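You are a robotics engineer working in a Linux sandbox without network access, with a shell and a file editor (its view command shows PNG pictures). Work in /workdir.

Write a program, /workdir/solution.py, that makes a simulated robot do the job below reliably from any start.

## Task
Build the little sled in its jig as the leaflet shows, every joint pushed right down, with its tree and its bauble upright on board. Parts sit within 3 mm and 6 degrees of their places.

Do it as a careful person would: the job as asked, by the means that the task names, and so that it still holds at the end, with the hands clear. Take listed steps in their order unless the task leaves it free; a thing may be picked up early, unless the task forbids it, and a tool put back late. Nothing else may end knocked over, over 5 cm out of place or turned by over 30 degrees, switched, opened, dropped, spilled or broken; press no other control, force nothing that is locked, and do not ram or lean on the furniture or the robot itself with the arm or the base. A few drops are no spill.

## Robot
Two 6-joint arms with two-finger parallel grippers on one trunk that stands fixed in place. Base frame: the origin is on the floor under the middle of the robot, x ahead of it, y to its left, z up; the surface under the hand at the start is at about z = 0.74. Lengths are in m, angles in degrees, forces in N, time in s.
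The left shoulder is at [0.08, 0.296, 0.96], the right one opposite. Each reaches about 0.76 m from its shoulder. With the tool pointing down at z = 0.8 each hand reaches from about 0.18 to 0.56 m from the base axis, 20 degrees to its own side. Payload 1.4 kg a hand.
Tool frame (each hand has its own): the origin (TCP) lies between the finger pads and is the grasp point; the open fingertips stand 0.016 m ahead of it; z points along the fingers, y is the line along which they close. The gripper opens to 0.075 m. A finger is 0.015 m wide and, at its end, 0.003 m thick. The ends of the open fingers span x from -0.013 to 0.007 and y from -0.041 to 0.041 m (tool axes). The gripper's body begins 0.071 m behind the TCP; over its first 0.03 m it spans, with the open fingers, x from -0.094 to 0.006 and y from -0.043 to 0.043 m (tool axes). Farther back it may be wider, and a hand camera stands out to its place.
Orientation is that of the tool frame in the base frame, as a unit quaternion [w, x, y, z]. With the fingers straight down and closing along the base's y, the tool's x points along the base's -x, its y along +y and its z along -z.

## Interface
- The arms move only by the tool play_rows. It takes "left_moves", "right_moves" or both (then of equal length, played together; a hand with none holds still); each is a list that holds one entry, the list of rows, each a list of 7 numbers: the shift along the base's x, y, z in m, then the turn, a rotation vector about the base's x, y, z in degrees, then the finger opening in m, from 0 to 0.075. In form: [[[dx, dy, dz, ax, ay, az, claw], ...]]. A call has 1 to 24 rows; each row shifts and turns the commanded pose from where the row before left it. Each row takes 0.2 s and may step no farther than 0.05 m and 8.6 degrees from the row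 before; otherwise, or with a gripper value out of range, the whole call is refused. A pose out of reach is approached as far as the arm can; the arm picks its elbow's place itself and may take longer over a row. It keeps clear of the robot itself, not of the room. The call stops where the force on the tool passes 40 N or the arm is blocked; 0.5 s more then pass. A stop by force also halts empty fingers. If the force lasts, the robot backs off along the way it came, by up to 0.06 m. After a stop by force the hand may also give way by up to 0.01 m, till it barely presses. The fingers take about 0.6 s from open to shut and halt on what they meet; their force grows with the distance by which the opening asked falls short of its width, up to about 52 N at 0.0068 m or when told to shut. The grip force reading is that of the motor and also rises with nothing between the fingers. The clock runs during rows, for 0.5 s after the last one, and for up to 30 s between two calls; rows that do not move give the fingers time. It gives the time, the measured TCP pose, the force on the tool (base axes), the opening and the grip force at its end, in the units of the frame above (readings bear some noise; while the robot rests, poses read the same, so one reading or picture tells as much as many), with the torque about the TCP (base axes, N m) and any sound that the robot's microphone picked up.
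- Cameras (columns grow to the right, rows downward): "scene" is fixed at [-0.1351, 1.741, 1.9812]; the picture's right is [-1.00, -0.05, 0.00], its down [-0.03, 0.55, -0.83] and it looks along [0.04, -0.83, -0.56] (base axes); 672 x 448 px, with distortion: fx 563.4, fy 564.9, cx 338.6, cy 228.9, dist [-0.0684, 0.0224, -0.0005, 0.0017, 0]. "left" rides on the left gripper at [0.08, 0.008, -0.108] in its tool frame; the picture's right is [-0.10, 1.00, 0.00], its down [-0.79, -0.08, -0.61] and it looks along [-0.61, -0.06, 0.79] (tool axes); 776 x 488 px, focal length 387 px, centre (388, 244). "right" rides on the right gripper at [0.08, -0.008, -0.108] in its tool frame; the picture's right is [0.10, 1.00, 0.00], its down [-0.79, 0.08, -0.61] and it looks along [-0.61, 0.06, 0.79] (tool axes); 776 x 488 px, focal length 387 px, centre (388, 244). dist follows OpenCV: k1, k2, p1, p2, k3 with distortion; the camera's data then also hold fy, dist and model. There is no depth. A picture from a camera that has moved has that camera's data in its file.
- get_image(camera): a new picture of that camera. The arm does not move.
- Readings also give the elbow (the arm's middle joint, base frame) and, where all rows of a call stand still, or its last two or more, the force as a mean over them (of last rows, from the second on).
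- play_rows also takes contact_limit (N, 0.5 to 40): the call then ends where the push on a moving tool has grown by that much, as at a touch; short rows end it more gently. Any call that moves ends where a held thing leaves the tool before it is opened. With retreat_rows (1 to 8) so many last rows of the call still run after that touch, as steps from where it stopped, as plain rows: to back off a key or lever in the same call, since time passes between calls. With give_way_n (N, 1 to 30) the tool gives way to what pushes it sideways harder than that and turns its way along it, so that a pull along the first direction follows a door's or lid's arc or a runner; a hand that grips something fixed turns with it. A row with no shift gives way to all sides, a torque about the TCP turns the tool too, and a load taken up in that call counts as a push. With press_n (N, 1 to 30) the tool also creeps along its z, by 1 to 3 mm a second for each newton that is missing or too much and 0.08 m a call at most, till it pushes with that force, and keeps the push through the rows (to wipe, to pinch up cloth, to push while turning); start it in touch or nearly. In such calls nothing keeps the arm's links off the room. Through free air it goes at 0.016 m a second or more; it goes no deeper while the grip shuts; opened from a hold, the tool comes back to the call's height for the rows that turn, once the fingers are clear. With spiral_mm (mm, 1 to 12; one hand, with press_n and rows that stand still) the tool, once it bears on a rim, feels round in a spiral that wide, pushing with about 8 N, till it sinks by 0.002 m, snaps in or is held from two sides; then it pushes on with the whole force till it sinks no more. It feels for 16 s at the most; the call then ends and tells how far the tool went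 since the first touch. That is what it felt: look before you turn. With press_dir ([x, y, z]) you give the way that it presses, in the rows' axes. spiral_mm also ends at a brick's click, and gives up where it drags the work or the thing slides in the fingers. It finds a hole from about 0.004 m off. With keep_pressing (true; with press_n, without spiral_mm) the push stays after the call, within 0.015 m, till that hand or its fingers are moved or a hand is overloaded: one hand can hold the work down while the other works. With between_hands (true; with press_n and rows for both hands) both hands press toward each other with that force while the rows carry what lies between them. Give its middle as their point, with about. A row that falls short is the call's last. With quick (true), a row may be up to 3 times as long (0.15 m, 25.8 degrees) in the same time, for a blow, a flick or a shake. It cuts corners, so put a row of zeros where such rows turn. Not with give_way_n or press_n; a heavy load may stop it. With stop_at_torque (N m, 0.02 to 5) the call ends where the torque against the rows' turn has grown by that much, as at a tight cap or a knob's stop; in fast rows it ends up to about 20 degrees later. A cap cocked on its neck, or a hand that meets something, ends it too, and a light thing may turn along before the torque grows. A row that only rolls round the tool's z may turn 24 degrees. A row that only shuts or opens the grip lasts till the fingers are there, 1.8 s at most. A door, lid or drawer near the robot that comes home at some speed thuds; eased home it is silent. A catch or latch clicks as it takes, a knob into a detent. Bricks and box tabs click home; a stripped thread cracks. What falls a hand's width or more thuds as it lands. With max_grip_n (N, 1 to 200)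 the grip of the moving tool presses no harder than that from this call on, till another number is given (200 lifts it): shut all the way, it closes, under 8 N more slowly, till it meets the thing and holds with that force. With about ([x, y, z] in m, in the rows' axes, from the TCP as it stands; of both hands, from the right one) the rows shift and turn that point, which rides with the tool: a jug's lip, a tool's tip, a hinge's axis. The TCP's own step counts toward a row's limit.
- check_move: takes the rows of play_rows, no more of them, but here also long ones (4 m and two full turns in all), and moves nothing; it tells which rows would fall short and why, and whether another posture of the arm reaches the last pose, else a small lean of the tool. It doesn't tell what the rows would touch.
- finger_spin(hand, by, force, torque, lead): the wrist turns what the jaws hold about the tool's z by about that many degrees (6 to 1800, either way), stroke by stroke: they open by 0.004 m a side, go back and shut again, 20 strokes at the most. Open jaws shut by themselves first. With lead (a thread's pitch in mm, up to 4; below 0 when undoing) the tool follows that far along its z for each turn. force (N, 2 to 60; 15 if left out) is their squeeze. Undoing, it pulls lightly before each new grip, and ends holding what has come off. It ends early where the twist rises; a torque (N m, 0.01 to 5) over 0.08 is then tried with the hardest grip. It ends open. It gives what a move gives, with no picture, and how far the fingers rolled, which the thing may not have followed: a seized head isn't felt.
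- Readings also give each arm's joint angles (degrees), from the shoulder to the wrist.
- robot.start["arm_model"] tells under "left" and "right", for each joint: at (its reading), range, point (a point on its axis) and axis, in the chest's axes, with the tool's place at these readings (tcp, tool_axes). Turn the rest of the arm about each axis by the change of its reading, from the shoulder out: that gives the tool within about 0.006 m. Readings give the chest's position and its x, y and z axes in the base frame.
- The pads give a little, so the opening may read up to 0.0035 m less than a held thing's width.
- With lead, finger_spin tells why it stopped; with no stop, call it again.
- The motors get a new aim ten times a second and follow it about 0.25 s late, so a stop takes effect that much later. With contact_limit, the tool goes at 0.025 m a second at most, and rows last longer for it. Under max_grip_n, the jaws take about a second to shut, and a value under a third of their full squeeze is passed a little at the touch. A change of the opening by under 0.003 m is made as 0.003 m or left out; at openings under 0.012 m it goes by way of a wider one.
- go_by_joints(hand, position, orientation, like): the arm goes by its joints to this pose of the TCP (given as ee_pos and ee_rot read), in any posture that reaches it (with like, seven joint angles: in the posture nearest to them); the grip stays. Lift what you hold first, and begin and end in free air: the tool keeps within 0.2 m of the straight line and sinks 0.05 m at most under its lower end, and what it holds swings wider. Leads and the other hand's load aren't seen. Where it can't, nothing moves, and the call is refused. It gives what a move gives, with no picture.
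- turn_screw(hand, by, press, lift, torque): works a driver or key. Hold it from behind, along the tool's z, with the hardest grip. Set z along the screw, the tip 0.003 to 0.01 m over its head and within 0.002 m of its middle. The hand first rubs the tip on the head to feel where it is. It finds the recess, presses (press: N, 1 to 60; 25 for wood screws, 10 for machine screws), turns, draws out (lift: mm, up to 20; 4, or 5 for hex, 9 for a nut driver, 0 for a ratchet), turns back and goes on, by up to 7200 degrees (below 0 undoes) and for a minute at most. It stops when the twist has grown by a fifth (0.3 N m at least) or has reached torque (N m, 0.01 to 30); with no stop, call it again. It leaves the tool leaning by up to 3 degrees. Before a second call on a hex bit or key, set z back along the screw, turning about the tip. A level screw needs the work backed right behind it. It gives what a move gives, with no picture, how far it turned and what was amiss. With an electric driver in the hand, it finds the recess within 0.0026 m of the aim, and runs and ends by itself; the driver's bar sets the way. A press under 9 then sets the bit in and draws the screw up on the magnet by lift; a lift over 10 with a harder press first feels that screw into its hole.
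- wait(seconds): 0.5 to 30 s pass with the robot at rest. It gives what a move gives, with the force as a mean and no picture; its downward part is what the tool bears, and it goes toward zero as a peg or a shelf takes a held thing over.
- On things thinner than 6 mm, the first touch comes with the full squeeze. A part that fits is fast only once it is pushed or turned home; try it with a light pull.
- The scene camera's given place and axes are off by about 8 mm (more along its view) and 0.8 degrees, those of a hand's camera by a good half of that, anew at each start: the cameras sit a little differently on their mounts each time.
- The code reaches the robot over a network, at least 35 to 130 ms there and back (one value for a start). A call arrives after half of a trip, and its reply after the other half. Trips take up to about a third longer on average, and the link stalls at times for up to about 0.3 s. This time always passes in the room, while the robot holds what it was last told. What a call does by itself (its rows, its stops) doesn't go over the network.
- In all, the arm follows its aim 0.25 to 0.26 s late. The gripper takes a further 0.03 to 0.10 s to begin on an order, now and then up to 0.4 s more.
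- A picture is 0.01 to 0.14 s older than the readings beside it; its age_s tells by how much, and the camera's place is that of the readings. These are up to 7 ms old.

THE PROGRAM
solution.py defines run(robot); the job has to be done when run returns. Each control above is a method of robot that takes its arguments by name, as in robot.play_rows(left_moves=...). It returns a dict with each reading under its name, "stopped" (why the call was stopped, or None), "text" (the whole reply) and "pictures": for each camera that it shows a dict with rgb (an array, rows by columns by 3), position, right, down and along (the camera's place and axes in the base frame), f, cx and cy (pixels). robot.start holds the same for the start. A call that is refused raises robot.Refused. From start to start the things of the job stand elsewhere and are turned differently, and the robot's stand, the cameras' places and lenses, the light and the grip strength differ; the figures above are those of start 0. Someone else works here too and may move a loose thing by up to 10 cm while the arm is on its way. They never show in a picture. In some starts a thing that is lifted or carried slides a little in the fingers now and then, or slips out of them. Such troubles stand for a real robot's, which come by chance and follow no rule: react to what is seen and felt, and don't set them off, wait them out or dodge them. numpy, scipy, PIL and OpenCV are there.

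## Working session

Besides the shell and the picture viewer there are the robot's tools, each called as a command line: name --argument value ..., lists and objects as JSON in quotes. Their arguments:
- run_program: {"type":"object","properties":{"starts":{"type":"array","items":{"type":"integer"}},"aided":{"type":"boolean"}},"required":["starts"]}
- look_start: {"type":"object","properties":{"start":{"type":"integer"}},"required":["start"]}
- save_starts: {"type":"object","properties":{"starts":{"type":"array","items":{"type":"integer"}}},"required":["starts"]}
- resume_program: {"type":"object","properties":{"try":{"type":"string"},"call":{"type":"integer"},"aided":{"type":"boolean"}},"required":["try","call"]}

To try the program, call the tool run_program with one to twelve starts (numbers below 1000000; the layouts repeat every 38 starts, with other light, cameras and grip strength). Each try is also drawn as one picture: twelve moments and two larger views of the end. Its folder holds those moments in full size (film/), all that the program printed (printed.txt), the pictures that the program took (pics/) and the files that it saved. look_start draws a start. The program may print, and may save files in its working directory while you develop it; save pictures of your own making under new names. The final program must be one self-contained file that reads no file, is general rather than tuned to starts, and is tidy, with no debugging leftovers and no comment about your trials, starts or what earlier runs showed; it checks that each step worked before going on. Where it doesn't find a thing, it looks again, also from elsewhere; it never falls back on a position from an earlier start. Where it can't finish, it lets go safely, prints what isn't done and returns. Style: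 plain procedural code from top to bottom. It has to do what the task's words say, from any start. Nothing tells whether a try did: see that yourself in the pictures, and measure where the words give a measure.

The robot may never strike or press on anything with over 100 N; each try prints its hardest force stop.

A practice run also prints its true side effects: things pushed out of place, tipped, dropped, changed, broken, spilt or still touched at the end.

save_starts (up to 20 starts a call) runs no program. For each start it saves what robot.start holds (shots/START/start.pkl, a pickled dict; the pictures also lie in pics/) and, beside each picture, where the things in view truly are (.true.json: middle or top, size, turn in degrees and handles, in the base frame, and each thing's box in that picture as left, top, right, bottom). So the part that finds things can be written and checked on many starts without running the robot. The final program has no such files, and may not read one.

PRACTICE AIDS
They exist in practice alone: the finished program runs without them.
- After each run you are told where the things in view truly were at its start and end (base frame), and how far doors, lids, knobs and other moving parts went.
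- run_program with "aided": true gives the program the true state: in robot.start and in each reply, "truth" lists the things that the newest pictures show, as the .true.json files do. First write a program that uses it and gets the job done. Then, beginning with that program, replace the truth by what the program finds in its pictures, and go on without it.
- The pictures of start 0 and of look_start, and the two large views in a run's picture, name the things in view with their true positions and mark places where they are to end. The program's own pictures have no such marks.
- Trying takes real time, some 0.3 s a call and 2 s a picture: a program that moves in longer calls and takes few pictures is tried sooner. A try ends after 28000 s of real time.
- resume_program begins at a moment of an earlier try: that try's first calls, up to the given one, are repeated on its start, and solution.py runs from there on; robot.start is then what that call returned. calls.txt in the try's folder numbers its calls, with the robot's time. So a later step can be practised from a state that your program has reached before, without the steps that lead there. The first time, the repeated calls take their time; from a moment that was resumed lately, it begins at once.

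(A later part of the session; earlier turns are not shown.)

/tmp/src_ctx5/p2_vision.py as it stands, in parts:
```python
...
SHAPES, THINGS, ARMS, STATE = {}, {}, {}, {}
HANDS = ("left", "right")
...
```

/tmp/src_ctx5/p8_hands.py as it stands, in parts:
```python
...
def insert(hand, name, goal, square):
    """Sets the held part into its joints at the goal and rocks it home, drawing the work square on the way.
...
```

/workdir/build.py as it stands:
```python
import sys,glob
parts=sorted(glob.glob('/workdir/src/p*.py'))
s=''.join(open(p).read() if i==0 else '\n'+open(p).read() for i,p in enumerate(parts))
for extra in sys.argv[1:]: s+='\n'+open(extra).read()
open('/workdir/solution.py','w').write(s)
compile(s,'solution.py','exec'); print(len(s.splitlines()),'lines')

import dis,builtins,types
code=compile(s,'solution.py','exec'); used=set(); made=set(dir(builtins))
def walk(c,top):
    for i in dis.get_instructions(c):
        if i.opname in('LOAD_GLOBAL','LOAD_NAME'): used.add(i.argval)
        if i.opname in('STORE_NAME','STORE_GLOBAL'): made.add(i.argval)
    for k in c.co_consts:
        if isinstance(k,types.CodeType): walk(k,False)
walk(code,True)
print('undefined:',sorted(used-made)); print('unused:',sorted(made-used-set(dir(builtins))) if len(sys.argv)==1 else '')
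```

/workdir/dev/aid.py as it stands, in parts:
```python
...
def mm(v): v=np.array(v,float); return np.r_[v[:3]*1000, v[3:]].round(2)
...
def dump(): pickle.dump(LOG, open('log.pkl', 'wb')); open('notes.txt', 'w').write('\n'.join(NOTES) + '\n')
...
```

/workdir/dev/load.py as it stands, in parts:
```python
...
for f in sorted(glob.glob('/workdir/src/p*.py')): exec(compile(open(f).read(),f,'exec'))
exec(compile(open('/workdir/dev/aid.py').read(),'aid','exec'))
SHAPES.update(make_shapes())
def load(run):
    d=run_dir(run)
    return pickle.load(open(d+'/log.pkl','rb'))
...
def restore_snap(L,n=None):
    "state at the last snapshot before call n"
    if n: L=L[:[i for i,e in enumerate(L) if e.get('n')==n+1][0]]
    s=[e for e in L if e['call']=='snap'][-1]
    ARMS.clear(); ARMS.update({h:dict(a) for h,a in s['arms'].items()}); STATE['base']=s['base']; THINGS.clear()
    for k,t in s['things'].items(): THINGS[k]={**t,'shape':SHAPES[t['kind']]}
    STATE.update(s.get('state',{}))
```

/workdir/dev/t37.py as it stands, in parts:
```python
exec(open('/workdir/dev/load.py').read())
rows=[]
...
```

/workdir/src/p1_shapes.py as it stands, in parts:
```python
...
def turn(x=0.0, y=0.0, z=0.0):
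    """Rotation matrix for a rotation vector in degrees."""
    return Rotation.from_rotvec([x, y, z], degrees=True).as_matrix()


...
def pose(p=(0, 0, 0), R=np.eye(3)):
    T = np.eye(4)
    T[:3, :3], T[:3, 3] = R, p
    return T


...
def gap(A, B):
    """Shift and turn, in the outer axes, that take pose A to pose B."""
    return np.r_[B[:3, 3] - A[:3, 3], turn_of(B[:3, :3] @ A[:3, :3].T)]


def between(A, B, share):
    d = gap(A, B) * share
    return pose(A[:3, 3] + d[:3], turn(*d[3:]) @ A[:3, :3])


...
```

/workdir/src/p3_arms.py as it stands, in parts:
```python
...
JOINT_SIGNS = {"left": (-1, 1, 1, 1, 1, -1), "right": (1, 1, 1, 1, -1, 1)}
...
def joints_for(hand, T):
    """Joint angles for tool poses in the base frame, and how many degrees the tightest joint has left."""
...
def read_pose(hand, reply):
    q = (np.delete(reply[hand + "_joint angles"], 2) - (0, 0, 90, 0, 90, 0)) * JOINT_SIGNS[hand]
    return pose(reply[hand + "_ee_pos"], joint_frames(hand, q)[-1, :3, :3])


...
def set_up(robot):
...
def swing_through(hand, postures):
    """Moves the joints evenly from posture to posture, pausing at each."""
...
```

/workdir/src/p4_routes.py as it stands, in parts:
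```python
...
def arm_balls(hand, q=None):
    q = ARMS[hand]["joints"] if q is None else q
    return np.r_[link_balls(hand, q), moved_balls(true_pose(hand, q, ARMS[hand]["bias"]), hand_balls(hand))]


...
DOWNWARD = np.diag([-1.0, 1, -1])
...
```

View /workdir/runs/039_start11/tow_bar_in.jpg

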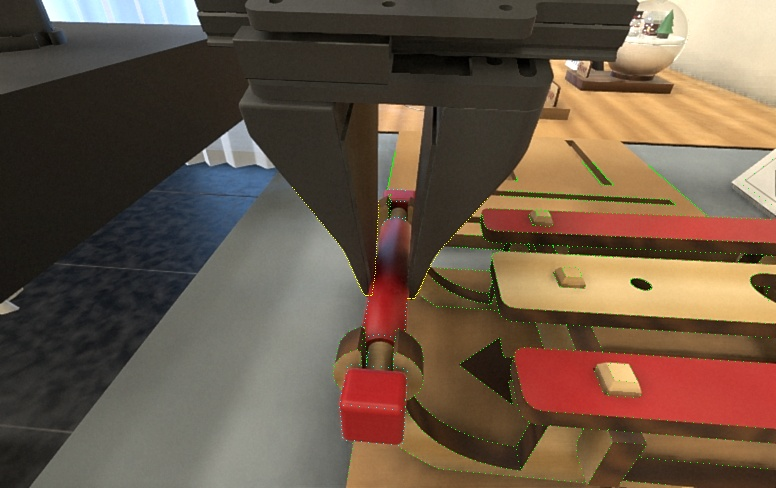

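```bash
cd /workdir && cat src/p4_routes.py; tail -8 runs/039_start11/notes.txt | cut -c1-200
```

```text
# ---------------------------------------------------------------- keeping clear

TRUNK = np.array([(-0.3, -0.42, 0), (0.16, 0.42, 0.855)])
ARM_GAP, PATH_GAP = 0.03, 0.025


def moved_balls(T, balls):
    """Balls (centre, radius) carried by one pose or by a stack of poses."""
    centres = balls[:, :3] @ np.swapaxes(T[..., :3, :3], -1, -2) + T[..., None, :3, 3]
    return np.concatenate([centres, np.broadcast_to(balls[:, 3:], (*centres.shape[:-1], 1))], -1)


def shape_balls(shape, T):
    balls = np.c_[shape["point"][::5], np.full(len(shape["point"][::5]), MM)]
    return moved_balls(T, np.r_[balls, [[0, 0, 0, shape["ball"]]]] if "ball" in shape else balls)


def hand_balls(hand):
    """The gripper with what it holds, in the grip's frame."""
    arm = ARMS[hand]
    balls, held = gripper_balls(max(arm["width"], arm["claw"])), THINGS.get(arm["holds"])
    return np.r_[balls, shape_balls(held["shape"], held["in_hand"])] if held else balls


def link_balls(hand, q):
    """The shoulder's foot and the upper arm (9 balls), then the forearm."""
    frames = joint_frames(hand, q)
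    shoulder, elbow, wrist = frames[1:4, :3, 3]
    centres = np.r_[np.linspace(shoulder - (0.01, 0, 0.1), shoulder, 3), np.linspace(shoulder, elbow, 6),
                    np.linspace(apply(frames[2], (0, 0, 0.06)), wrist, 6)]
    return moved_balls(STATE["base"], np.c_[centres, np.full(15, 0.045)])


def arm_balls(hand, q=None):
    q = ARMS[hand]["joints"] if q is None else q
    return np.r_[link_balls(hand, q), moved_balls(true_pose(hand, q, ARMS[hand]["bias"]), hand_balls(hand))]


def ball_gap(first, second):
    return (cdist(first[:, :3], second[:, :3]) - first[:, 3:] - second[:, 3]).min()


def clearance(balls, names=None):
    """Least distance of each set of balls from the table, the trunk and the things that stand about."""
    P = balls[..., :3].reshape(-1, 3)
    in_base = apply(inv(STATE["base"]), P)
    distance = np.minimum(P[:, 2], norm(np.maximum(TRUNK[0] - in_base, in_base - TRUNK[1]).clip(0)))
    for name in THINGS if names is None else names:
        if not THINGS[name]["hand"]:
            distance = np.minimum(distance, distance_to(THINGS[name]["shape"], THINGS[name]["T"], P, 0.075))
    return (distance.reshape(balls.shape[:-1]) - balls[..., 3]).min(-1)


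def path_is_clear(hand, postures, others, caution):
    """Whether an even swing through the postures keeps off the room, the arm itself and the given balls."""
    steps = np.concatenate([np.linspace(a, b, int(abs(b - a).max() / 2.5) + 2) for a, b in zip(postures, postures[1:])])
    carried, bias = hand_balls(hand), ARMS[hand]["bias"]
    links = np.array([link_balls(hand, q) for q in steps])
    hands = moved_balls(np.array([true_pose(hand, q, bias) for q in steps]), carried)
    room = clearance(np.concatenate([links[:, 9:], hands], 1))
    way = np.r_[0, np.cumsum(norm(np.diff(hands[:, 0, :3], axis=0)))]
    need = np.minimum(room[0] + 0.15 * way, room[-1] + 0.15 * (way[-1] - way)).clip(0, PATH_GAP) * caution - 2 * MM
    if (room < need).any():
        return False
    for limit, gaps in ((0.005, [ball_gap(a[:9], b[::3]) for a, b in zip(links, hands)]),
                        (ARM_GAP, [ball_gap(np.r_[a, b[::3]], others) for a, b in zip(links, hands)])):
        if min(gaps) < min(limit, gaps[0] - MM, max(gaps[-1] - MM, limit - 0.01)):
            return False
    return True


def raised(hand, T, lift):
    """The posture for T lifted by so much, or as far as the arm can; the wrist gives way for the rest."""
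    q = posture_for(hand, shifted(T, UP * lift))
    return q.clip(LIMITS[:, 0] + 2, LIMITS[:, 1] - 2)


def route(hand, T, others):
    """Postures that take the hand to T without touching anything, or None."""
    arm, dice = ARMS[hand], np.random.default_rng(0)
    start, end = arm["joints"], posture_for(hand, T)
    ways = [[]]
    for height in (0.12, 0.17, 0.22, 0.28):
        ways.append([raised(hand, pose_, height - pose_[2, 3]) for pose_ in (arm["T"], T) if pose_[2, 3] < height])
    for _ in range(25):
        way = ways[dice.integers(2, 5)]
        via = (start + end) / 2 + dice.normal(0, 12, 6) + (0, -25, 10, 0, 0, 0)
        ways.append(way[:1] + [via.clip(LIMITS[:, 0] + 5, LIMITS[:, 1] - 5)] + way[1:])
    for caution, some in ((1, ways[:5]), (0.7, ways), (0.35, ways[:12])):
        for way in some:
            if path_is_clear(hand, [start, *way, end], others, caution):
                return [*way, end]
    return None


def parking_pose(hand):
    side = 1 if hand == "left" else -1
    return STATE["base"] @ pose((0.3, 0.42 * side, 1.0), turn(z=25 * side) @ turn(y=-10) @ DOWNWARD)


def find_feet(hand):
    """After a row that fell short the commanded pose is unknown: this names one again."""
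    arm = ARMS[hand]
    x, y, z, w = Rotation.from_matrix(arm["read"][:3, :3]).as_quat()
    like = np.insert(arm["joints"] * JOINT_SIGNS[hand], 2, 0) + (0, 0, 0, 90, 0, 90, 0)
    try:
        arm["aim"] = arm["read"]
        take_readings(STATE["robot"].go_by_joints(hand=hand, position=arm["read"][:3, 3].tolist(),
                                                  orientation=[w, x, y, z], like=like.tolist()))
        arm["adrift"] = False
    except STATE["robot"].Refused:
        pass


def travel(hand, T, may_park=True):
    """Brings the hand to T through free air; the other hand makes room if need be."""
    other = other_than(hand)
    for _ in range(3):
        way = route(hand, T, arm_balls(other))
        if way and not swing_through(hand, way):
            if ARMS[hand]["adrift"]:
                find_feet(hand)
            return True
        if may_park:
            may_park = False
            travel(other, parking_pose(other), False)
        elif not way:
            break
    return False


# ---------------------------------------------------------------- places to look from

DOWNWARD = np.diag([-1.0, 1, -1])


def viewpoint(hand, target, bearing, dip, distance):
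    """The grip's pose from which its camera has the target in the free half of its picture."""
    sight = turn(z=bearing) @ turn(y=dip)[:, 0]
    R = turn(z=bearing) @ turn(y=dip - 71.4) @ DOWNWARD
    return pose(target - sight * distance - R @ ARMS[hand]["camera"][:3, 3], R)


def viewpoints(hand, target, bearing, dip, others):
    """Clear poses that show the target, nearest first to the wanted bearing and dip."""
    wishes = [(abs(turned) / 25 + abs(tilted) / 12 + abs(distance - 0.33) / 0.06, bearing + turned, dip + tilted, distance)
              for turned in range(-90, 91, 15) for tilted in (0, 10, 20, 30) for distance in (0.28, 0.33, 0.39, 0.46)]
    poses = np.array([viewpoint(hand, target, *wish[1:]) for wish in sorted(wishes)])
    postures, margins = rough_joints(hand, poses)
    for T, q in zip(poses[margins > 4], postures[margins > 4]):
        balls = arm_balls(hand, q)
        if clearance(balls[9:]) > PATH_GAP and ball_gap(balls, others) > ARM_GAP + 0.01 and ball_gap(balls[:9], balls[15:]) > 0.01:
            yield T
809    drive [0.5 -0.5 -4.2] 3 [-0.9 -0.3 2.5] [-0.6 0.4 0.2] [-1.2 -1.0 0.1] [-0.6 -0.5 0.2] [-0.0 0.1 -0.6] 0.65 
811    drive [0.6 0.2 -4.2] 1 [-0.8 1.6 -1.5] [-0.1 0.1 0.3] [-0.8 0.1 0.6] [-0.4 -0.5 -0.1] [-0.0 0.1 -0.6] 0.73 
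813    drive [0.5 -0.8 -4.2] 1 [-0.9 1.7 -2.2] [0.0 0.1 0.3] [-0.9 0.3 0.4] [-0.5 -0.2 -0.0] [-0.0 0.1 -0.6] 0.73 
815    drive [0.8 -1.1 -5.5] 3 [-0.8 1.6 -2.6] [0.1 0.2 0.3] [-0.9 0.4 0.4] [-0.5 -0.1 0.0] [-0.0 0.1 -0.6] 0.72 
817    drive [0.9 -1.1 -7.0] 3 [-0.8 0.9 -2.9] [0.3 0.6 0.3] [-1.0 -0.1 0.3] [-0.4 -0.1 0.0] [-0.0 0.1 -0.6] 0.70 
824 sled r1(-0.3 0.0 -0.0 1.0 -0.1 -0.0|0.9) r2(-0.0 0.1 -0.1 1.4 -0.1 -0.1|0.9) b2(-0.4 -0.8 0.1 -0.1 -0.1 -0.1|0.8) b1(-0.3 -0.4 0.1 -0.2 0.3 0.0|0.8) wt(-0.4 -0.5 0.4 0.1 0.1 -0.0|0.9) n2(-0.6 -0.3
824 tree plan ('right', True, '2.9', '28') [-29.9 -2.3 88.2 13.1 -28.1 48.8]
831 TROUBLE no way
```

```bash
cd /workdir && cat dev/load.py; cat > dev/t40.py <<'E'
import sys; sys.path.insert(0,'/workdir/dev')
exec(open('/workdir/dev/load.py').read())
L=load((39,11))
for e in L:
    if e.get('n',0)>822 and e['call'] not in('snap','view'): print(e['n'],e['call'],[k for k in e['kw']], e['r'].get('stopped'), e['r']['text'][:160].replace('\n',' ') if 'reach' in e['r'].get('text','') else '')
E
python3 dev/t40.py
```

```text
import glob,pickle,sys,time
for f in sorted(glob.glob('/workdir/src/p*.py')): exec(compile(open(f).read(),f,'exec'))
exec(compile(open('/workdir/dev/aid.py').read(),'aid','exec'))
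SHAPES.update(make_shapes())
def load(run):
    d=run_dir(run)
    return pickle.load(open(d+'/log.pkl','rb'))
def restore(L,i):
    "state at the i-th picture"
    k=[j for j,e in enumerate(L) if e['call']=='view'][i]; s=L[k-2]
    ARMS.clear(); ARMS.update({h:dict(a) for h,a in s['arms'].items()}); STATE['base']=s['base']; THINGS.clear()
    for n,t in s['things'].items(): THINGS[n]={**t,'shape':SHAPES[t['kind']]}
    STATE.update(s.get('state',{})); v=dict(L[k]['view']); v.update({'rgb':cv2.imdecode(L[k]['jpg'],1)} if 'jpg' in L[k] else {}); v['smooth']=cv2.GaussianBlur(np.sqrt(v['rgb'].astype(np.float32)/255),(0,0),0.7); mask_fingers(v); return v

def restore_snap(L,n=None):
    "state at the last snapshot before call n"
    if n: L=L[:[i for i,e in enumerate(L) if e.get('n')==n+1][0]]
    s=[e for e in L if e['call']=='snap'][-1]
    ARMS.clear(); ARMS.update({h:dict(a) for h,a in s['arms'].items()}); STATE['base']=s['base']; THINGS.clear()
    for k,t in s['things'].items(): THINGS[k]={**t,'shape':SHAPES[t['kind']]}
    STATE.update(s.get('state',{}))
823 get_image ['camera'] None 
824 get_image ['camera'] None 
825 play_rows ['right_moves'] None 
826 play_rows ['right_moves'] None time_s: 823.4 left_ee_pos: [0.4419, 0.2999, 0.9551] left_ee_rot: [0.043, -0.533, 0.845, -0.029] left_contact_force: [0.8, 0.2, -0.6] left_torque: [0.0, 0.05, 0.
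827 play_rows ['left_moves'] None time_s: 824.2 left_ee_pos: [0.4419, 0.2999, 0.9551] left_ee_rot: [0.043, -0.533, 0.845, -0.029] left_contact_force: [0.3, 0.0, 0.7] left_torque: [0.05, 0.01, 0.
828 play_rows ['left_moves'] None time_s: 825.1 left_ee_pos: [0.4419, 0.2999, 0.9551] left_ee_rot: [0.043, -0.533, 0.845, -0.029] left_contact_force: [1.2, -0.4, 0.2] left_torque: [-0.05, 0.05, 
829 play_rows ['left_moves'] None time_s: 825.9 left_ee_pos: [0.4419, 0.2999, 0.9551] left_ee_rot: [0.043, -0.533, 0.845, -0.029] left_contact_force: [0.5, 0.0, 0.1] left_torque: [0.04, 0.0, 0.0
830 play_rows ['right_moves'] None time_s: 826.9 left_ee_pos: [0.4419, 0.2999, 0.9551] left_ee_rot: [0.043, -0.533, 0.845, -0.029] left_contact_force: [0.2, 0.0, 0.3] left_torque: [0.01, -0.01, 0
831 play_rows ['right_moves'] None time_s: 827.8 left_ee_pos: [0.4419, 0.2999, 0.9551] left_ee_rot: [0.043, -0.533, 0.845, -0.029] left_contact_force: [0.4, -0.3, -0.2] left_torque: [0.02, 0.03, 
```

```bash
cd /workdir && cat > dev/t40.py <<'E'
import sys; sys.path.insert(0,'/workdir/dev')
exec(open('/workdir/dev/load.py').read())
L=load((39,11))
for e in L:
    if e.get('n',0)>825 and e['call'] not in('snap','view'): print(e['n'],e['call'],[(k,len(v[0])) for k,v in e['kw'].items()], e['r']['left_ee_pos'],e['r']['right_ee_pos'], [l[:400] for l in e['r']['text'].split('\n') if 'reach' in l])
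E
python3 dev/t40.py
```

```text
826 play_rows [('right_moves', 18)] [0.4419, 0.2999, 0.9551] [0.3059, 0.1776, 0.8554] ['right hand out of reach, approached as far as the arm can: row 1 (row 1: the arm would meet the other arm; short by 0.009 m and 0.0 degrees)']
827 play_rows [('left_moves', 13)] [0.4419, 0.2999, 0.9551] [0.3059, 0.1776, 0.8554] ['left hand out of reach, approached as far as the arm can: row 1 (row 1: the arm would meet the other arm; short by 0.017 m and 3.0 degrees)']
828 play_rows [('left_moves', 13)] [0.4419, 0.2999, 0.9551] [0.3059, 0.1775, 0.8553] ['left hand out of reach, approached as far as the arm can: row 1 (row 1: the arm would meet the other arm; short by 0.016 m and 3.0 degrees)']
829 play_rows [('left_moves', 13)] [0.4419, 0.2999, 0.9551] [0.3059, 0.1775, 0.8553] ['left hand out of reach, approached as far as the arm can: row 1 (row 1: the arm would meet the other arm; short by 0.016 m and 3.0 degrees)']
830 play_rows [('right_moves', 17)] [0.4419, 0.2999, 0.9551] [0.3059, 0.1775, 0.8553] ['right hand out of reach, approached as far as the arm can: row 1 (row 1: the arm would meet the other arm; short by 0.008 m and 0.0 degrees)']
831 play_rows [('right_moves', 17)] [0.4419, 0.2999, 0.9551] [0.3059, 0.1775, 0.8553] ['right hand out of reach, approached as far as the arm can: row 1 (row 1: the arm would meet the other arm; short by 0.008 m and 0.0 degrees)']
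```

```bash
cd /workdir && cat > dev/t41.py <<'E'
import sys; sys.path.insert(0,'/workdir/dev')
exec(open('/workdir/dev/load.py').read())
import os
for d in sorted(glob.glob('/workdir/runs/03*')):
    if not os.path.exists(d+'/log.pkl'): continue
    L=pickle.load(open(d+'/log.pkl','rb')); s=None; best=(1,0); seen=0
    for e in L:
        if e['call']=='snap': s=e
        if e['call']=='play_rows' and s:
            ARMS.update({h:dict(a) for h,a in s['arms'].items()}); STATE['base']=s['base']
            for h in HANDS: ARMS[h]['holds']=None
            q={h:(np.delete(e['r'][h+'_joint angles'],2)-(0,0,90,0,90,0))*JOINT_SIGNS[h] for h in HANDS}
            A,B=[arm_balls(h,q[h]) for h in HANDS]
            D=cdist(A[:,:3],B[:,:3])-A[:,3:]-B[:,3]; i,j=np.unravel_index(D.argmin(),D.shape)
            if 'meet the other' in e['r']['text']:
                seen+=1
                if seen<5: print(d[-12:],e['n'],'MEET gap %.3f'%D.min(),i,j,len(A),[k for k in e['kw']][0],re.search(r'row \d+:.*short by [\d.]+',e['r']['text'])[0].replace('the arm would meet the other arm',''))
            else: best=min(best,(round(D.min(),3),e['n'],i,j))
    print(d[-12:],'least free',best,'meets',seen)
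E
python3 dev/t41.py
```

```text
s/030_start3 least free (np.float64(0.091), 15, np.int64(239), np.int64(169)) meets 0
/031_start11 least free (np.float64(0.087), 90, np.int64(252), np.int64(124)) meets 0
s/031_start2 least free (np.float64(0.084), 103, np.int64(252), np.int64(50)) meets 0
s/031_start3 least free (np.float64(0.041), 218, np.int64(254), np.int64(135)) meets 0
/032_start11 least free (1, 0) meets 0
s/033_start2 least free (1, 0) meets 0
/034_start11 least free (np.float64(0.085), 275, np.int64(14), np.int64(157)) meets 0
/035_start11 least free (np.float64(0.051), 243, np.int64(11), np.int64(169)) meets 0
/036_start11 268 MEET gap 0.050 11 169 255 left_moves row 5: ; short by 0.01
/036_start11 283 MEET gap 0.049 11 169 255 left_moves row 7: ; short by 0.012
/036_start11 298 MEET gap 0.046 11 169 255 left_moves row 1: ; short by 0.006
/036_start11 least free (np.float64(0.043), 299, np.int64(11), np.int64(169)) meets 3
/037_start11 least free (np.float64(0.107), 321, np.int64(11), np.int64(169)) meets 0
/038_start11 least free (np.float64(0.107), 268, np.int64(11), np.int64(169)) meets 0
/039_start11 766 MEET gap 0.052 254 244 255 left_moves row 10: ; short by 0.016
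/039_start11 767 MEET gap 0.053 254 244 255 left_moves row 1: ; short by 0.016
/039_start11 768 MEET gap 0.053 254 244 255 left_moves row 1: ; short by 0.018
/039_start11 821 MEET gap 0.049 254 244 255 right_moves row 4: ; short by 0.007
/039_start11 least free (np.float64(0.048), 825, np.int64(254), np.int64(244)) meets 10
```

```bash
cd /workdir && cat > exp/e23.py <<'E'
def go(robot):
    set_up(robot); STATE['built']={}
    rng=np.random.default_rng(1); out=[]
    def rand(hand,c,s):
        while True:
            T=pose(c+rng.normal(0,s,3)*(1,1,.5),turn(z=rng.uniform(-110,110))@turn(y=-rng.uniform(0,45))@turn(x=rng.normal(0,10))@DOWNWARD)
            if joints_for(hand,T)[1]>3: return T
    for k in range(7):
        T=rand('left',np.array([.42,.12,1.0]),0.03); T[2,3]=max(T[2,3],0.98)
        swing_through('left',[joints_for('left',T)[0]])
        for j in range(26):
            G=rand('right',T[:3,3]+(0,-0.03,-0.02),0.07); A=ARMS['right']['aim']
            aims=[between(A,G,0.35+0.65*i/23) for i in range(24)]; rows=[]; last=A
            for a in aims: rows.append([*gap(last,a),0.02]); last=a
            try: r=robot.check_move(right_moves=[rows])
            except robot.Refused as e: print(e); continue
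            out.append((ARMS['left']['aim'],aims,r['text']))
    pickle.dump(out,open('meet.pkl','wb')); print(out[0][2][:900])
E
python3 build.py dev/aid.py exp/e23.py
```

```text
1961 lines
undefined: []
unused: 
```

run_program --starts '[0]'

```text
start 0: the program ran to its end; ended at 36 s after 190 calls; force stops 0; side effects: none; picture: runs/040_start0/film.png
truly, at the start (base frame, m): sled runner middle [0.454, 0.29, 0.778], turned -87.0 degrees; sled runner middle [0.457, 0.245, 0.778], turned -87.0 degrees; cross bearer middle [0.328, 0.129, 0.756], turned -152.0 degrees; cross bearer middle [0.649, 0.284, 0.756], turned 66.0 degrees; backrest middle [0.524, 0.376, 0.784], turned -87.0 degrees; narrow slat middle [0.444, -0.049, 0.756], turned -96.0 degrees; narrow slat middle [0.431, -0.169, 0.756], turned -96.0 degrees; wide slat middle [0.438, -0.109, 0.756], turned -96.0 degrees; tow bar middle [0.672, -0.061, 0.748], turned -69.0 degrees; small bauble middle [0.634, -0.077, 0.772], turned 40.0 degrees; mini yarn tree middle [0.567, -0.213, 0.75], turned 5.0 degrees; green mailer left front ear middle [0.355, -0.413, 0.741], turned to -0.0 degrees (shut 90.0, open 0.0); green mailer front wall middle [0.353, -0.53, 0.741], turned to -0.0 degrees (shut 90.0, open 0.0); slotted rack middle [0.462, 0.331, 0.745], turned -87.0 degrees; green mailer left outer wall middle [0.425, -0.395, 0.741], turned to -0.0 degrees (shut 90.0, open 0.0); green mailer left wall top middle [0.425, -0.36, 0.741], turned to -0.0 degrees (shut 90.0, open 0.0)
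truly, at the end (base frame, m): sled runner middle [0.454, 0.29, 0.778], turned -87.0 degrees; sled runner middle [0.457, 0.245, 0.778], turned -87.0 degrees; cross bearer middle [0.328, 0.129, 0.756], turned -152.0 degrees; cross bearer middle [0.649, 0.284, 0.756], turned 66.0 degrees; backrest middle [0.524, 0.376, 0.784], turned -87.0 degrees; narrow slat middle [0.444, -0.049, 0.756], turned -96.0 degrees; narrow slat middle [0.431, -0.169, 0.756], turned -96.0 degrees; wide slat middle [0.438, -0.109, 0.756], turned -96.0 degrees; tow bar middle [0.672, -0.061, 0.748], turned -69.0 degrees; small bauble middle [0.634, -0.077, 0.772], turned 40.0 degrees; mini yarn tree middle [0.567, -0.213, 0.75], turned 5.0 degrees; green mailer left front ear middle [0.355, -0.413, 0.741], turned to -0.0 degrees (shut 90.0, open 0.0); green mailer front wall middle [0.353, -0.53, 0.741], turned to -0.0 degrees (shut 90.0, open 0.0); green mailer left outer wall middle [0.425, -0.395, 0.741], turned to -0.0 degrees (shut 90.0, open 0.0); green mailer left wall top middle [0.425, -0.36, 0.741], turned to -0.0 degrees (shut 90.0, open 0.0); green mailer middle [0.425, -0.53, 0.741], turned -90.0 degrees
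truly, parts that move: green mailer left front ear turns from 90 (shut) to 0 (open) degrees: -0 at the start, -0 to -0 on the way, -0 at the end; green mailer front wall turns from 90 (shut) to 0 (open) degrees: -0 at the start, -0 to -0 on the way, -0 at the end; green mailer left outer wall turns from 90 (shut) to 0 (open) degrees: -0 at the start, -0 to -0 on the way, -0 at the end; green mailer left wall top turns from 90 (shut) to 0 (open) degrees: -0 at the start, -0 to -0 on the way, -0 at the end
every row is in reach
```

```bash
cd /workdir && cat > dev/t42.py <<'E'
import sys; sys.path.insert(0,'/workdir/dev')
exec(open('/workdir/dev/load.py').read())
L=load((40,0)); restore_snap(L)
out=pickle.load(open('/workdir/runs/040_start0/meet.pkl','rb'))
print([t for _,_,t in out if 'meet' in t][0][:500])
ev=[];free=[]
def G(Tl,Tr):
    for h in HANDS: ARMS[h]['width']=ARMS[h]['claw']=0.02 if h=='right' else 0.075
    A,B=[arm_balls(h,joints_for(h,T)[0]) for h,T in zip(HANDS,(Tl,Tr))]
    D=cdist(A[:,:3],B[:,:3])-A[:,3:]-B[:,3]; i,j=np.unravel_index(D.argmin(),D.shape); return round(D.min()*1000),int(i),int(j)
for Tl,aims,t in out:
    m=re.search(r'row (\d+): ([^;]*);',t)
    k=int(m[1])-1 if m else 24
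    if m and 'other arm' in m[2] and k>0: ev.append((G(Tl,aims[k]),G(Tl,aims[k-1])[0],Tl,aims[k],aims[k-1]))
    if k>0: free.append(min(G(Tl,a) for a in aims[:k:2]))
ev.sort(key=lambda e:-e[0][0]); print(len(ev),[e[:2] for e in ev][:30]); print([e[:2] for e in ev][-10:]); print(sorted(free)[:10])
pickle.dump(ev,open('/tmp/ev.pkl','wb'))
E
python3 dev/t42.py
```

```text
right hand would fall short: row 24 (row 24: the arm would meet the other arm; short by 0.009 m and 1.0 degrees; no clear posture reaches the last pose from here; it does with the tool turned by [9.0, 11.0, 5.0] degrees about the base axes)
75 [((55, 158, 14), 67), ((41, 124, 170), 54), ((35, 155, 254), 44), ((32, 164, 243), 46), ((23, 165, 239), 35), ((22, 161, 242), 35), ((20, 135, 198), 34), ((20, 157, 254), 32), ((18, 145, 168), 31), ((13, 252, 170), 24), ((13, 123, 170), 25), ((12, 159, 242), 23), ((11, 23, 240), 18), ((9, 169, 184), 21), ((9, 136, 170), 18), ((8, 252, 242), 16), ((6, 124, 169), 17), ((6, 123, 169), 20), ((6, 111, 183), 19), ((6, 167, 170), 20), ((6, 146, 170), 16), ((6, 159, 240), 19), ((5, 145, 240), 17), ((5, 227, 167), 17), ((4, 167, 184), 16), ((3, 156, 169), 15), ((3, 249, 239), 3), ((1, 163, 170), 9), ((-1, 166, 156), 11), ((-2, 123, 159), 8)]
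[((-30, 155, 241), -21), ((-32, 253, 241), -32), ((-32, 252, 241), -24), ((-32, 157, 241), -29), ((-33, 252, 241), -26), ((-33, 159, 241), -20), ((-35, 171, 241), -30), ((-36, 253, 241), -35), ((-38, 254, 241), -30), ((-43, 157, 241), -33)]
[(-35, 252, 241), (-33, 157, 241), (-30, 157, 241), (-28, 253, 226), (-26, 252, 241), (-26, 252, 241), (-25, 252, 168), (-24, 252, 208), (-24, 254, 213), (-22, 153, 183)]
```

```bash
cd /workdir && cat > dev/t43.py <<'E'
import sys; sys.path.insert(0,'/workdir/dev')
exec(open('/workdir/dev/load.py').read())
L=load((31,2))
o=[]
for e in L:
    if e['call']=='snap':
        for h,a in e['arms'].items(): o.append(mm(gap(a['read'],a['aim'])))
o=np.array(o); o=np.unique(o,axis=0); print(len(o)); print(np.percentile(o,[5,25,50,75,95],axis=0))
E
python3 dev/t43.py
```

```text
55
[[ -3.311  -1.8   -10.174  -0.133  -0.323  -0.203]
 [ -1.46   -0.6    -0.96   -0.03   -0.18   -0.02 ]
 [ -0.86    0.2    -0.05    0.05   -0.03    0.08 ]
 [  0.335   1.1     1.225   0.15    0.225   0.31 ]
 [  1.494   1.737   2.78    0.497   0.847   0.42 ]]
```

```bash
cd /workdir && cat src/p6_find.py
```

```text
# ---------------------------------------------------------------- finding things
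# Many poses of a shape are scored against the colours and the edges of several views at once; the
# best ones are fitted and then judged by how well their edges and colours match.

WOODEN, REDDISH, BLUISH, WHITE, GOLDEN, BARE = range(6)
COLOUR_OF = np.array([WOODEN, WOODEN, WOODEN, WOODEN, REDDISH, BLUISH, WHITE, GOLDEN, BARE, WHITE])
HOLDERS = {"jig": 16, "rack": 11, "slat rest": 13, "ornament rack": 16}
GOOD = {"leaflet": 0.45, "rack": 0.5, "slat rest": 0.45, "bauble": 0.4, "tree": 0.62, "bearer": 0.7, "tow bar": 0.55, "backrest": 0.55}
SEATS = {
    "runner": ("rack", [at(2.4, -40, 4), at(2.4, -85, 4)]),
    "bearer": ("rack", [at(-15, 42, 4), at(-85, 42, 4)]),
    "backrest": ("rack", [at(65, 42, 4)]),
    "slat rest": ("wide slat", [at(0, 0, -13)]),
    "tree": ("ornament rack", [at(0, -40, 5)]),
}


def ramp(x, low, high):
    return np.clip((x - low) / (high - low), 0, 1)


def sample(view, points):
    """Rows and columns of points (camera frame) in a picture, and which of them are in sight."""
    uv = pixels(view, points).clip(-1, 2000) + 0.5
    rows, columns = view["free"].shape
    v, u = uv[..., 1].astype(int).clip(0, rows - 1), uv[..., 0].astype(int).clip(0, columns - 1)
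    return v, u, (points[..., 2] > 0.05) & (uv > 0).all(-1) & (uv < (columns, rows)).all(-1) & view["free"][v, u]


def table_grid(step, low=(0.2, -0.75), high=(0.8, 0.55)):
    """Points of the table's plane, in the world frame."""
    x, y = np.meshgrid(*[np.arange(a, b, step) for a, b in zip(low, high)])
    return apply(STATE["base"], np.c_[x.ravel(), y.ravel(), np.full(x.size, TABLE)]) * (1, 1, 0)


def study(view):
    """Adds to a view how much each pixel has of each colour, and its distance from edges of each direction."""
    if "colours" in view:
        return view
    logs, arm = np.log(cv2.GaussianBlur(view["rgb"], (0, 0), 0.8) + np.float32(8)), ARMS[view["hand"]]
    v, u, seen = sample(view, apply(inv(camera_of(view)), table_grid(0.005, (0.25, -0.4), (0.65, 0.45))))
    grey = logs[v[seen], u[seen]]
    grey = grey[(abs(grey[:, 0] - grey[:, 2] + 0.1) < 0.3) & (abs(grey[:, 0] - grey[:, 1]) < 0.2) & (grey[:, 1] > 4)]
    if len(grey) > 200 or "grey" not in arm:
        arm["grey"] = np.median(grey, 0) if len(grey) else np.full(3, 4.8)
    r, g, b = np.moveaxis(logs - arm["grey"], -1, 0)
    red, dull = ramp(r - g, 0.55, 0.8), 1 - ramp(np.maximum(abs(r - b), abs(r - g) * 2), 0.12, 0.25)
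    weight = (dull * (abs(g) < 0.3)).astype(np.float32)
    light = g - cv2.blur(g.astype(np.float32) * weight, (91, 91)) / (cv2.blur(weight, (91, 91)) + 0.02)
    view["colours"] = (255 * np.array([
        ramp(r - b, 0.15, 0.35) * ramp(g - b, 0.03, 0.15) * (1 - red), red, ramp(b - r, 0.1, 0.35),
        ramp(2 * light + r - g, 0.08, 0.3) * (1 - ramp(abs(r - b), 0.3, 0.45)),
        ramp(2 * g - b - r, 0.14, 0.24) * ramp(g - b, 0.28, 0.4) * ramp(r - g, 0.05, 0.1),
        dull * ramp(light, -0.5, -0.3) * (1 - ramp(light, 0.15, 0.3))])).astype(np.uint8)
    if "leaflet" in THINGS:
        outline = apply(inv(camera_of(view)) @ THINGS["leaflet"]["T"], SHAPES["leaflet"]["point"] * 1.04 - X * 6 * MM)
        outline = pixels(view, outline[outline[:, 2] > 0.03]).astype(np.int32)
        if len(outline) > 2:
            cv2.fillConvexPoly(view["colours"][WHITE], cv2.convexHull(outline), 50)
    dx, dy = (cv2.Sobel(view["smooth"] * 400, cv2.CV_32F, *order) for order in ((1, 0), (0, 1)))
    channel = np.argmax(dx ** 2 + dy ** 2, -1)[..., None]
    dx, dy = (np.take_along_axis(d, channel, -1)[..., 0] for d in (dx, dy))
    edge = (cv2.Canny(dx.astype(np.int16), dy.astype(np.int16), 25, 55, L2gradient=True) > 0) & view["free"]
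    direction = np.arctan2(dx, -dy) / np.pi * 8
    view["edges"] = np.array([cv2.distanceTransform((~(edge & (abs((direction - k + 4) % 8 - 4) < 0.85))).astype(np.uint8),
                                                    cv2.DIST_L2, 3).clip(0, 60) * 4 for k in range(8)], np.uint8)
    return view


def colour_spots(shape, count):
    """Points just inside a shape, with their colours."""
    points, colours = shape["point"] - (shape["a"] + shape["b"]) * 1.8 * MM, COLOUR_OF[shape["finish"][:, 0]]
    if PAPER in shape["finish"]:
        low = shape["point"][:, 2] < 0.04
        outside = (shape["point"] + shape["b"] * 8 * MM)[low] - X * 6 * MM
        points = np.r_[(shape["point"] - shape["b"] * 4 * MM)[low], outside]
        colours = np.repeat([WHITE, BARE], low.sum())
    if "ball" in shape:
        points, colours = unit(np.random.default_rng(0).normal(size=(count, 3))) * shape["ball"] * 0.95, np.full(count, BLUISH)
    k = np.linspace(0, len(points) - 1, count).astype(int)
    return points[k], colours[k]


def carried(T, vectors, shift=1):
    return vectors.astype(np.float32) @ np.swapaxes(T[:, :3, :3], 1, 2) + T[:, None, :3, 3] * shift


def colour_score(shape, poses, views, count):
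    points, colours = colour_spots(shape, count)
    total, seen_total = np.zeros(len(poses)), 0.4 * count
    for view in views:
        v, u, seen = sample(view, carried((inv(camera_of(view)) @ poses).astype(np.float32), points))
        total, seen_total = total + (view["colours"][colours, v, u] * seen).sum(1) / 255, seen_total + seen.sum(1)
    return total / seen_total


def edge_score(shape, poses, views, count, slack):
    k = np.linspace(0, len(shape["point"]) - 1, count).astype(int)
    total, seen_total = np.zeros(len(poses)), 0.25 * count
    for view in views:
        T = (inv(camera_of(view)) @ poses).astype(np.float32)
        if "ball" in shape:
            P, along, _ = ball_outline(shape["ball"], T[:, :3, 3], count)
            v, u, seen = sample(view, P)
        else:
            P, along = carried(T, shape["point"][k]), carried(T, shape["along"][k], 0)
            sees_a, sees_b = ((carried(T, shape[face][k], 0) * P).sum(-1) < 0 for face in "ab")
            v, u, seen = sample(view, P)
            seen &= np.where(shape["kind"][k] == SMOOTH, sees_a ^ sees_b, sees_a | sees_b)
        d = along[..., :2] - P[..., :2] * along[..., 2:] / P[..., 2:].clip(0.01)
        direction = np.round(np.arctan2(d[..., 1], d[..., 0]) / np.pi * 8).astype(int) % 8
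        miss = view["edges"][direction, v, u] / (4 * (0.7 + slack * view["f"] / P[..., 2].clip(0.05)))
        total, seen_total = total + (np.exp(-0.5 * miss ** 2) * seen).sum(1), seen_total + seen.sum(1)
    return total / seen_total


def score(shape, poses, views, count, slack):
    views = [view for view in views if sample(view, apply(inv(camera_of(view)) @ poses[0], shape["point"]))[2].any()
             or sample(view, apply(inv(camera_of(view)), poses[:, :3, 3]))[2].any()]
    parts = [colour_score(shape, some, views, count // 2).clip(0, 0.6) *
             (0.2 + edge_score(shape, some, views, count, slack))
             for some in np.array_split(poses, len(poses) // 4000 + 1)]
    return np.concatenate(parts)


def best_views(views, point, count):
    """The views that show most of the surroundings of a point, from nearest."""
    around = point + np.array(list(product((-0.04, 0, 0.04), (-0.04, 0, 0.04), (0, 0.02))))
    local = [apply(inv(camera_of(view)), around) for view in views]
    worth = [sample(view, P)[2].mean() / max(norm(P).mean(), 0.25) for view, P in zip(views, local)]
    return [views[i] for i in np.argsort(worth)[::-1][:count] if worth[i] > 0]


def bare_share(views, points):
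    """How much like bare table each point looks, in the view where it does most."""
    best = np.zeros(len(points))
    for view in views:
        v, u, seen = sample(view, apply(inv(camera_of(view)), points))
        best = np.maximum(best, cv2.blur(study(view)["colours"][BARE], (5, 5))[v, u] * seen / 255)
    return best


def table_spots(views, step, reach):
    """The points of the table within reach of a stretch that is seen bare, and not behind the leaflet."""
    coarse, spots = table_grid(0.01), table_grid(step)
    if "leaflet" in THINGS:
        behind = lambda P: (apply(inv(THINGS["leaflet"]["T"]), P) * (-1, 1, 0)).T
        coarse, spots = (P[(behind(P)[0] > 0) | (abs(behind(P)[1]) > 0.21)] for P in (coarse, spots))
    bare = coarse[bare_share(views, coarse) > 0.8]
    bare = bare[cKDTree(bare).query_ball_point(bare, 0.021, return_length=True) >= 8]
    return spots[cKDTree(bare).query(spots)[0] < reach]


def support_under(points):
    height = np.zeros(len(points))
    for name, top in HOLDERS.items():
        if name in THINGS:
            local, (low, high) = apply(inv(THINGS[name]["T"]), points), bounds_of(SHAPES[name])
            height[((local > low) & (local < high))[:, :2].all(1)] = top * MM
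    return height


def rests_to_try(kind):
    if kind == "bauble":
        return [(BALL, turn()), (BALL + 12.5, turn())]
    if kind in ("wide slat", "narrow slat"):
        return [(0, turn()), (13, turn())]
    return [(height, R) for height, R, _ in RESTS.get(kind, [(0, turn(), 0)])][:2 if kind == "bearer" else None]


def poses_to_try(kind, views, spots, turn_step):
    """Resting poses over the spots at which the views show the thing's colour."""
    points, colours = colour_spots(SHAPES[kind], 200)
    k = norm(points - points.mean(0)).argmin()
    anchor, poses = points[k] * (kind != "bauble"), []
    masks = [cv2.dilate(view["colours"][colours[k]], np.ones((9, 9))) for view in views]
    for height, R in rests_to_try(kind):
        places = spots + UP * (height * MM + (R @ anchor)[2])
        total, seen_total = 0, 0.3
        for view, mask in zip(views, masks):
            v, u, seen = sample(view, apply(inv(camera_of(view)), places))
            total, seen_total = total + mask[v, u] / 255 * seen, seen_total + seen
        places = places[total / seen_total > 0.5]
        upright = SYMMETRIES.get(kind) is SPINS and R[2, 2] > 0.99
        half = kind in ("narrow slat", "tow bar", "bearer") and R[2, 2] > 0.99
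        for yaw in np.arange(0, 180 if half else 360, 360 if upright else turn_step):
            T = np.tile(pose(R=turn(z=yaw) @ R), (len(places), 1, 1))
            T[:, :3, 3] = places - T[:, :3, :3] @ anchor
            poses.append(T)
    return np.concatenate(poses)


def jittered(T, middle, sd, dice, count=250):
    moves = np.tile(np.eye(4), (count, 1, 1))
    steps = dice.normal(size=(count, 6)) * sd * (np.arange(count) > 0)[:, None]
    moves[:, :3, :3] = Rotation.from_rotvec(steps[:, 3:], degrees=True).as_matrix()
    centre = apply(T, middle)
    moves[:, :3, 3] = steps[:, :3] + centre - moves[:, :3, :3] @ centre
    return moves @ T


def alike(kind, A, B, within):
    """Whether two poses of a shape put it in much the same place."""
    points = SHAPES[kind]["point"][::7]
    return cdist(apply(A, points), apply(B, points)).min(1).max() < within + 3 * MM


def overlapping(kind, poses, count, depth):
    """At which of the poses a thing of this kind would stick in something else."""
    inner = carried(poses, colour_spots(SHAPES[kind], count)[0])
    inside = np.zeros(inner.shape[:2], bool)
    for thing in THINGS.values():
        if not thing["hand"]:
            inside |= distance_to(thing["shape"], thing["T"], inner.reshape(-1, 3), 0.005).reshape(inside.shape) < -depth
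    return inside.mean(1) > 0.12


def best_poses(kind, poses, views, slack, count, freedom):
    """The best few distinct poses, each polished by trying its neighbours."""
    shape, dice, found = SHAPES[kind], np.random.default_rng(0), []
    if len(poses) > 3000:
        poses = poses[np.argsort(-score(shape, poses, views, 24, slack * 1.3))[:6000]]
    if len(poses) > 10:
        poses = poses[~overlapping(kind, poses, 16, 0)][:3000]
    for T in poses[np.argsort(-score(shape, poses, views, 120, slack))[:150]] if len(poses) else ():
        if len(found) < count and not any(alike(kind, T, other, 2 * slack) for other in found):
            found.append(T)
    for i, T in enumerate(found):
        near = best_views(views, apply(T, middle_of(kind)), 5)
        for share in (1, 0.6, 0.3, 0.15) if near else ():
            tries = jittered(found[i], middle_of(kind) * (kind != "bauble"), freedom * share, dice)
            found[i] = tries[score(shape, tries, near, 120, slack * share).argmax()]
    return found


def capped(T, views, within=180):
    """A bauble's pose, turned so that its cap lies where the views show gold."""
    dice = np.random.default_rng(0)
    cap = np.array([(x, y, z) for z in (23, 26, 29) for x, y in arc(0, 0, 4.5, 0, 300, 6)]) * MM
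    points, weights = np.r_[cap, cap * (2, 2, 1)], np.repeat([1, -0.6], len(cap))
    for angle in (within / 2, 8, 3):
        tries = jittered(T, np.zeros(3), spread(0, 0, 0, angle), dice, 2000 if angle > 20 else 200)
        total = -1e-4 * np.degrees(np.arccos((tries[:, :3, 2] @ T[:3, 2]).clip(-1, 1))) - 99 * (tries[:, 2, 2] < -0.6)
        for view in views:
            M = inv(camera_of(view)) @ tries
            P, centre = carried(M, points), M[:, None, :3, 3]
            v, u, seen = sample(view, P)
            seen &= (((P - centre) * unit(P)).sum(-1) < 0) | (norm(np.cross(centre, unit(P))) > BALL * MM)
            total = total + ((study(view)["colours"][GOLDEN, v, u] / 255 - 0.15 * (weights > 0)) * seen) @ weights
        T = tries[total.argmax()]
    return T


def judge(name, kind, T, views, sd, stages=NEAR):
    """Fits one guess and says how good it is, from 0 to 1; the views stay as they were."""
    near = [dict(view) for view in best_views(views, apply(T, middle_of(kind)), 4)]
    add_thing(name, kind, T, sd)
    share, count = fit(near, [name], FINE if kind == "bauble" else stages)[name] if near else (0, 0)
    if kind == "bauble":
        THINGS[name]["T"] = capped(THINGS[name]["T"], near)
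    thing = THINGS.pop(name)
    bad = overlapping(kind, thing["T"][None], 150, -0.5 * MM)[0]
    colour = colour_score(thing["shape"], thing["T"][None], near, 100)[0] if near else 0
    return share * count / (count + 10) * ramp(colour, 0.1, 0.45) * (not bad), thing["T"]


def find(name, kind, views, poses, slack=3 * MM, count=4, freedom=spread(3, 4, 0, 0), sd=spread(4, 4, 1, 1)):
    """Looks for a thing at the given poses and enters it if the pictures bear it out."""
    upright = poses[:, 2, 2] > 0.9
    guesses = [T for some in (poses[upright], poses[~upright]) for T in best_poses(kind, some, views, slack, count, freedom)]
    quality, T = max([judge(name, kind, T, views, sd) for T in guesses], key=lambda r: r[0], default=(0, None))
    STATE["quality"] = quality
    if quality > GOOD.get(kind, 0.65):
        add_thing(name, kind, T, sd)
        THINGS[name]["quality"] = quality
    return name in THINGS
```

```bash
cd /workdir && cat src/p7_survey.py
```

```text
# ---------------------------------------------------------------- taking stock

PARTS = {"runner": 2, "bearer": 2, "wide slat": 1, "narrow slat": 2, "backrest": 1, "tow bar": 1, "tree": 1, "bauble": 1}
FIXED = spread(0, 0)


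def grip_by_jig(view):
    """The grip's pose relative to the jig, from one view and an arm that is not calibrated yet; or None."""
    poses = poses_to_try("jig", [study(view)], table_grid(0.012), 6)
    guesses = [T @ flip for T in best_poses("jig", poses, [view], 7 * MM, 4, spread(8, 4, 12, 2))
               for flip in (at(), at(-6, yaw=180)) if (T @ flip)[0, 0] > 0]
    quality, T = max([judge("jig", "jig", T, [view], spread(30, 6), WIDE) for T in guesses], key=lambda r: r[0], default=(0, None))
    if quality < 0.8:
        return None
    add_thing("jig", "jig", T, FIXED)
    fit([view], ["jig"], WIDE)
    del THINGS["jig"]
    return inv(T) @ view["T"]


def calibrate(sightings):
    """Places the robot relative to the jig, and finds the arms' biases, from views with the grips' poses."""
    size = PASSING.start

    def misses(x):
        STATE["base"] = inv(pose((x[0], x[1], TABLE), turn(z=x[2])))
        for i, hand in enumerate(HANDS):
            ARMS[hand]["bias"] = np.r_[x[3 + i * size:][:size], np.zeros(6)] * BIAS_SD
        return np.concatenate([x[3:], *[twist_of(inv(true_pose(view["hand"], view["joints"], ARMS[view["hand"]]["bias"])) @ T)
                                        / spread(1.5, 0.4) for view, T in sightings]])

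    view, T = sightings[0]
    jig = inv(STATE["base"]) @ view["T"] @ inv(T)
    misses(least_squares(misses, np.r_[jig[:2, 3], heading(jig[:, 0]), np.zeros(2 * size)], x_scale="jac", max_nfev=15).x)
    add_thing("jig", "jig", at(), FIXED)


def learn_from(views, names):
    """Goes through the views in their order and learns the arms' biases anew from the named things."""
    for hand, arm in ARMS.items():
        arm["covariance"], last = np.diag(BIAS_SD ** 2), arm["joints"]
        mine = [view for view in views if view["hand"] == hand]
        for view in sorted(mine, key=lambda v: -len(edges_in_sight(v, "jig", {"jig": at()}, {})[0])):
            forget(hand, last, view["joints"])
            last, result = view["joints"], fit([expect(view)], names, WIDE)
            count = sum(n for _, n in result.values())
            if count > 80 and sum(share * n for share, n in result.values()) > 0.7 * count:
                learn(view)
            else:
                expect(view)
        forget(hand, last, arm["joints"])
        arm["T"] = true_pose(hand, arm["joints"], arm["bias"])


def names_of(kind):
    return [kind if PARTS.get(kind, 1) == 1 else f"{kind} {i + 1}" for i in range(PARTS.get(kind, 1))]


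def find_on_table(name, kind, views, spots):
    """Looks for a thing in its holder's seats, then on the table at the spots."""
    holder, seats = SEATS.get(kind, (None, ()))
    seats = THINGS[holder]["T"] @ np.array(seats) if holder in THINGS else np.zeros((0, 4, 4))
    if find(name, kind, views, seats) and THINGS[name]["quality"] > 0.78:
        return True
    THINGS.pop(name, None)
    spots = spots if kind in ("bauble", "wide slat", "narrow slat") and "slat rest" in THINGS else spots[support_under(spots) == 0]
    return find(name, kind, views, np.r_[seats, poses_to_try(kind, views, spots, 12 if kind == "tree" else 6)])


def take_stock(views, first=True):
    """Enters whatever the views show and is not known yet."""
    if "leaflet" not in THINGS:
        poses = np.array([at(x, y, 0, yaw) for x in range(110, 290, 8) for y in range(-120, 121, 8) for yaw in range(-15, 16, 2)])
        find("leaflet", "leaflet", views, poses, 5 * MM, 3, spread(5, 1.5, 0, 0))
        print('leaflet', round(STATE['quality'], 2), end=' ')
        for view in views:
            del view["colours"]
    wide, close = table_spots(views, 0.008, 0.12), table_spots(views, 0.005, 0.05)
    for kind in ("rack", "ornament rack", "wide slat", "narrow slat", "slat rest", "runner", "backrest", "bearer", "tow bar", "bauble", "tree"):
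        if kind == "tow bar" and first:
            names = [name for name in THINGS if name != "leaflet"]
            fit(views, names)
            for name in names[1:]:
                THINGS[name]["sd"] = spread(1, 0.5, 0.3, 0.2)
            learn_from(views, names)
        for name in names_of(kind):
            if name not in THINGS:
                t0 = time.time()
                find_on_table(name, kind, views, wide if kind in ("rack", "wide slat", "narrow slat") else close)
                print(name[:4], '%.2f/%.0fs' % (STATE['quality'], time.time() - t0), end=' ')


def watch_from(hand, x, y, z, yaw, pitch):
    side = 1 if hand == "left" else -1
    return STATE["base"] @ pose((x, y * side, TABLE + z), turn(z=yaw * side) @ turn(y=-pitch) @ DOWNWARD)


def survey():
    """Looks over the table with both hands, calibrates them on the jig and enters what is there."""
    views = [look(hand) for hand in HANDS]
    for hand in HANDS:
        play(hand, [], claw=0.012, rest=1)
        swing_through(hand, [posture_for(hand, parking_pose(hand))])
    for hand in HANDS:
        for place in ((0.31, 0.38, 0.24, -15, -5), (0.4, 0.38, 0.25, -25, 5), (0.47, 0.33, 0.24, 0, 22),
                      (0.45, 0.1, 0.24, -10, 22), (0.38, 0.11, 0.25, 0, 5), (0.31, 0.12, 0.24, 0, -6)):
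            swing_through(hand, [posture_for(hand, watch_from(hand, *place))])
            views.append(look(hand))
        swing_through(hand, [posture_for(hand, parking_pose(hand))])
        fit_camera_mount(hand, [view for view in views if view["hand"] == hand][::2])
    sightings = [(view, grip_by_jig(expect(view))) for view in views]
    calibrate([(view, T) for view, T in sightings if T is not None])
    learn_from(views, ["jig"])
    take_stock(views)
    STATE["views"] = views


def free_spots(others, radius):
    """A few places on the bare table, well apart, with so much room around them."""
    spots = table_grid(0.02, (0.26, -0.6), (0.62, 0.5))
    around = spots[:, None] + np.c_[disc(0, 0, radius * 0.8), np.zeros(24)][::2]
    bare = bare_share(STATE["views"], around.reshape(-1, 3)).reshape(len(spots), -1).min(1) > 0.5
    room = np.min([distance_to(THINGS[name]["shape"], THINGS[name]["T"], spots + UP * 3 * MM, 0.15) for name in others], 0)
    chosen = []
    for spot in sorted(spots[bare & (room > radius)], key=norm):
        if all(norm(spot - other) > 0.09 for other in chosen):
            chosen.append(spot)
    return chosen[:5]
```

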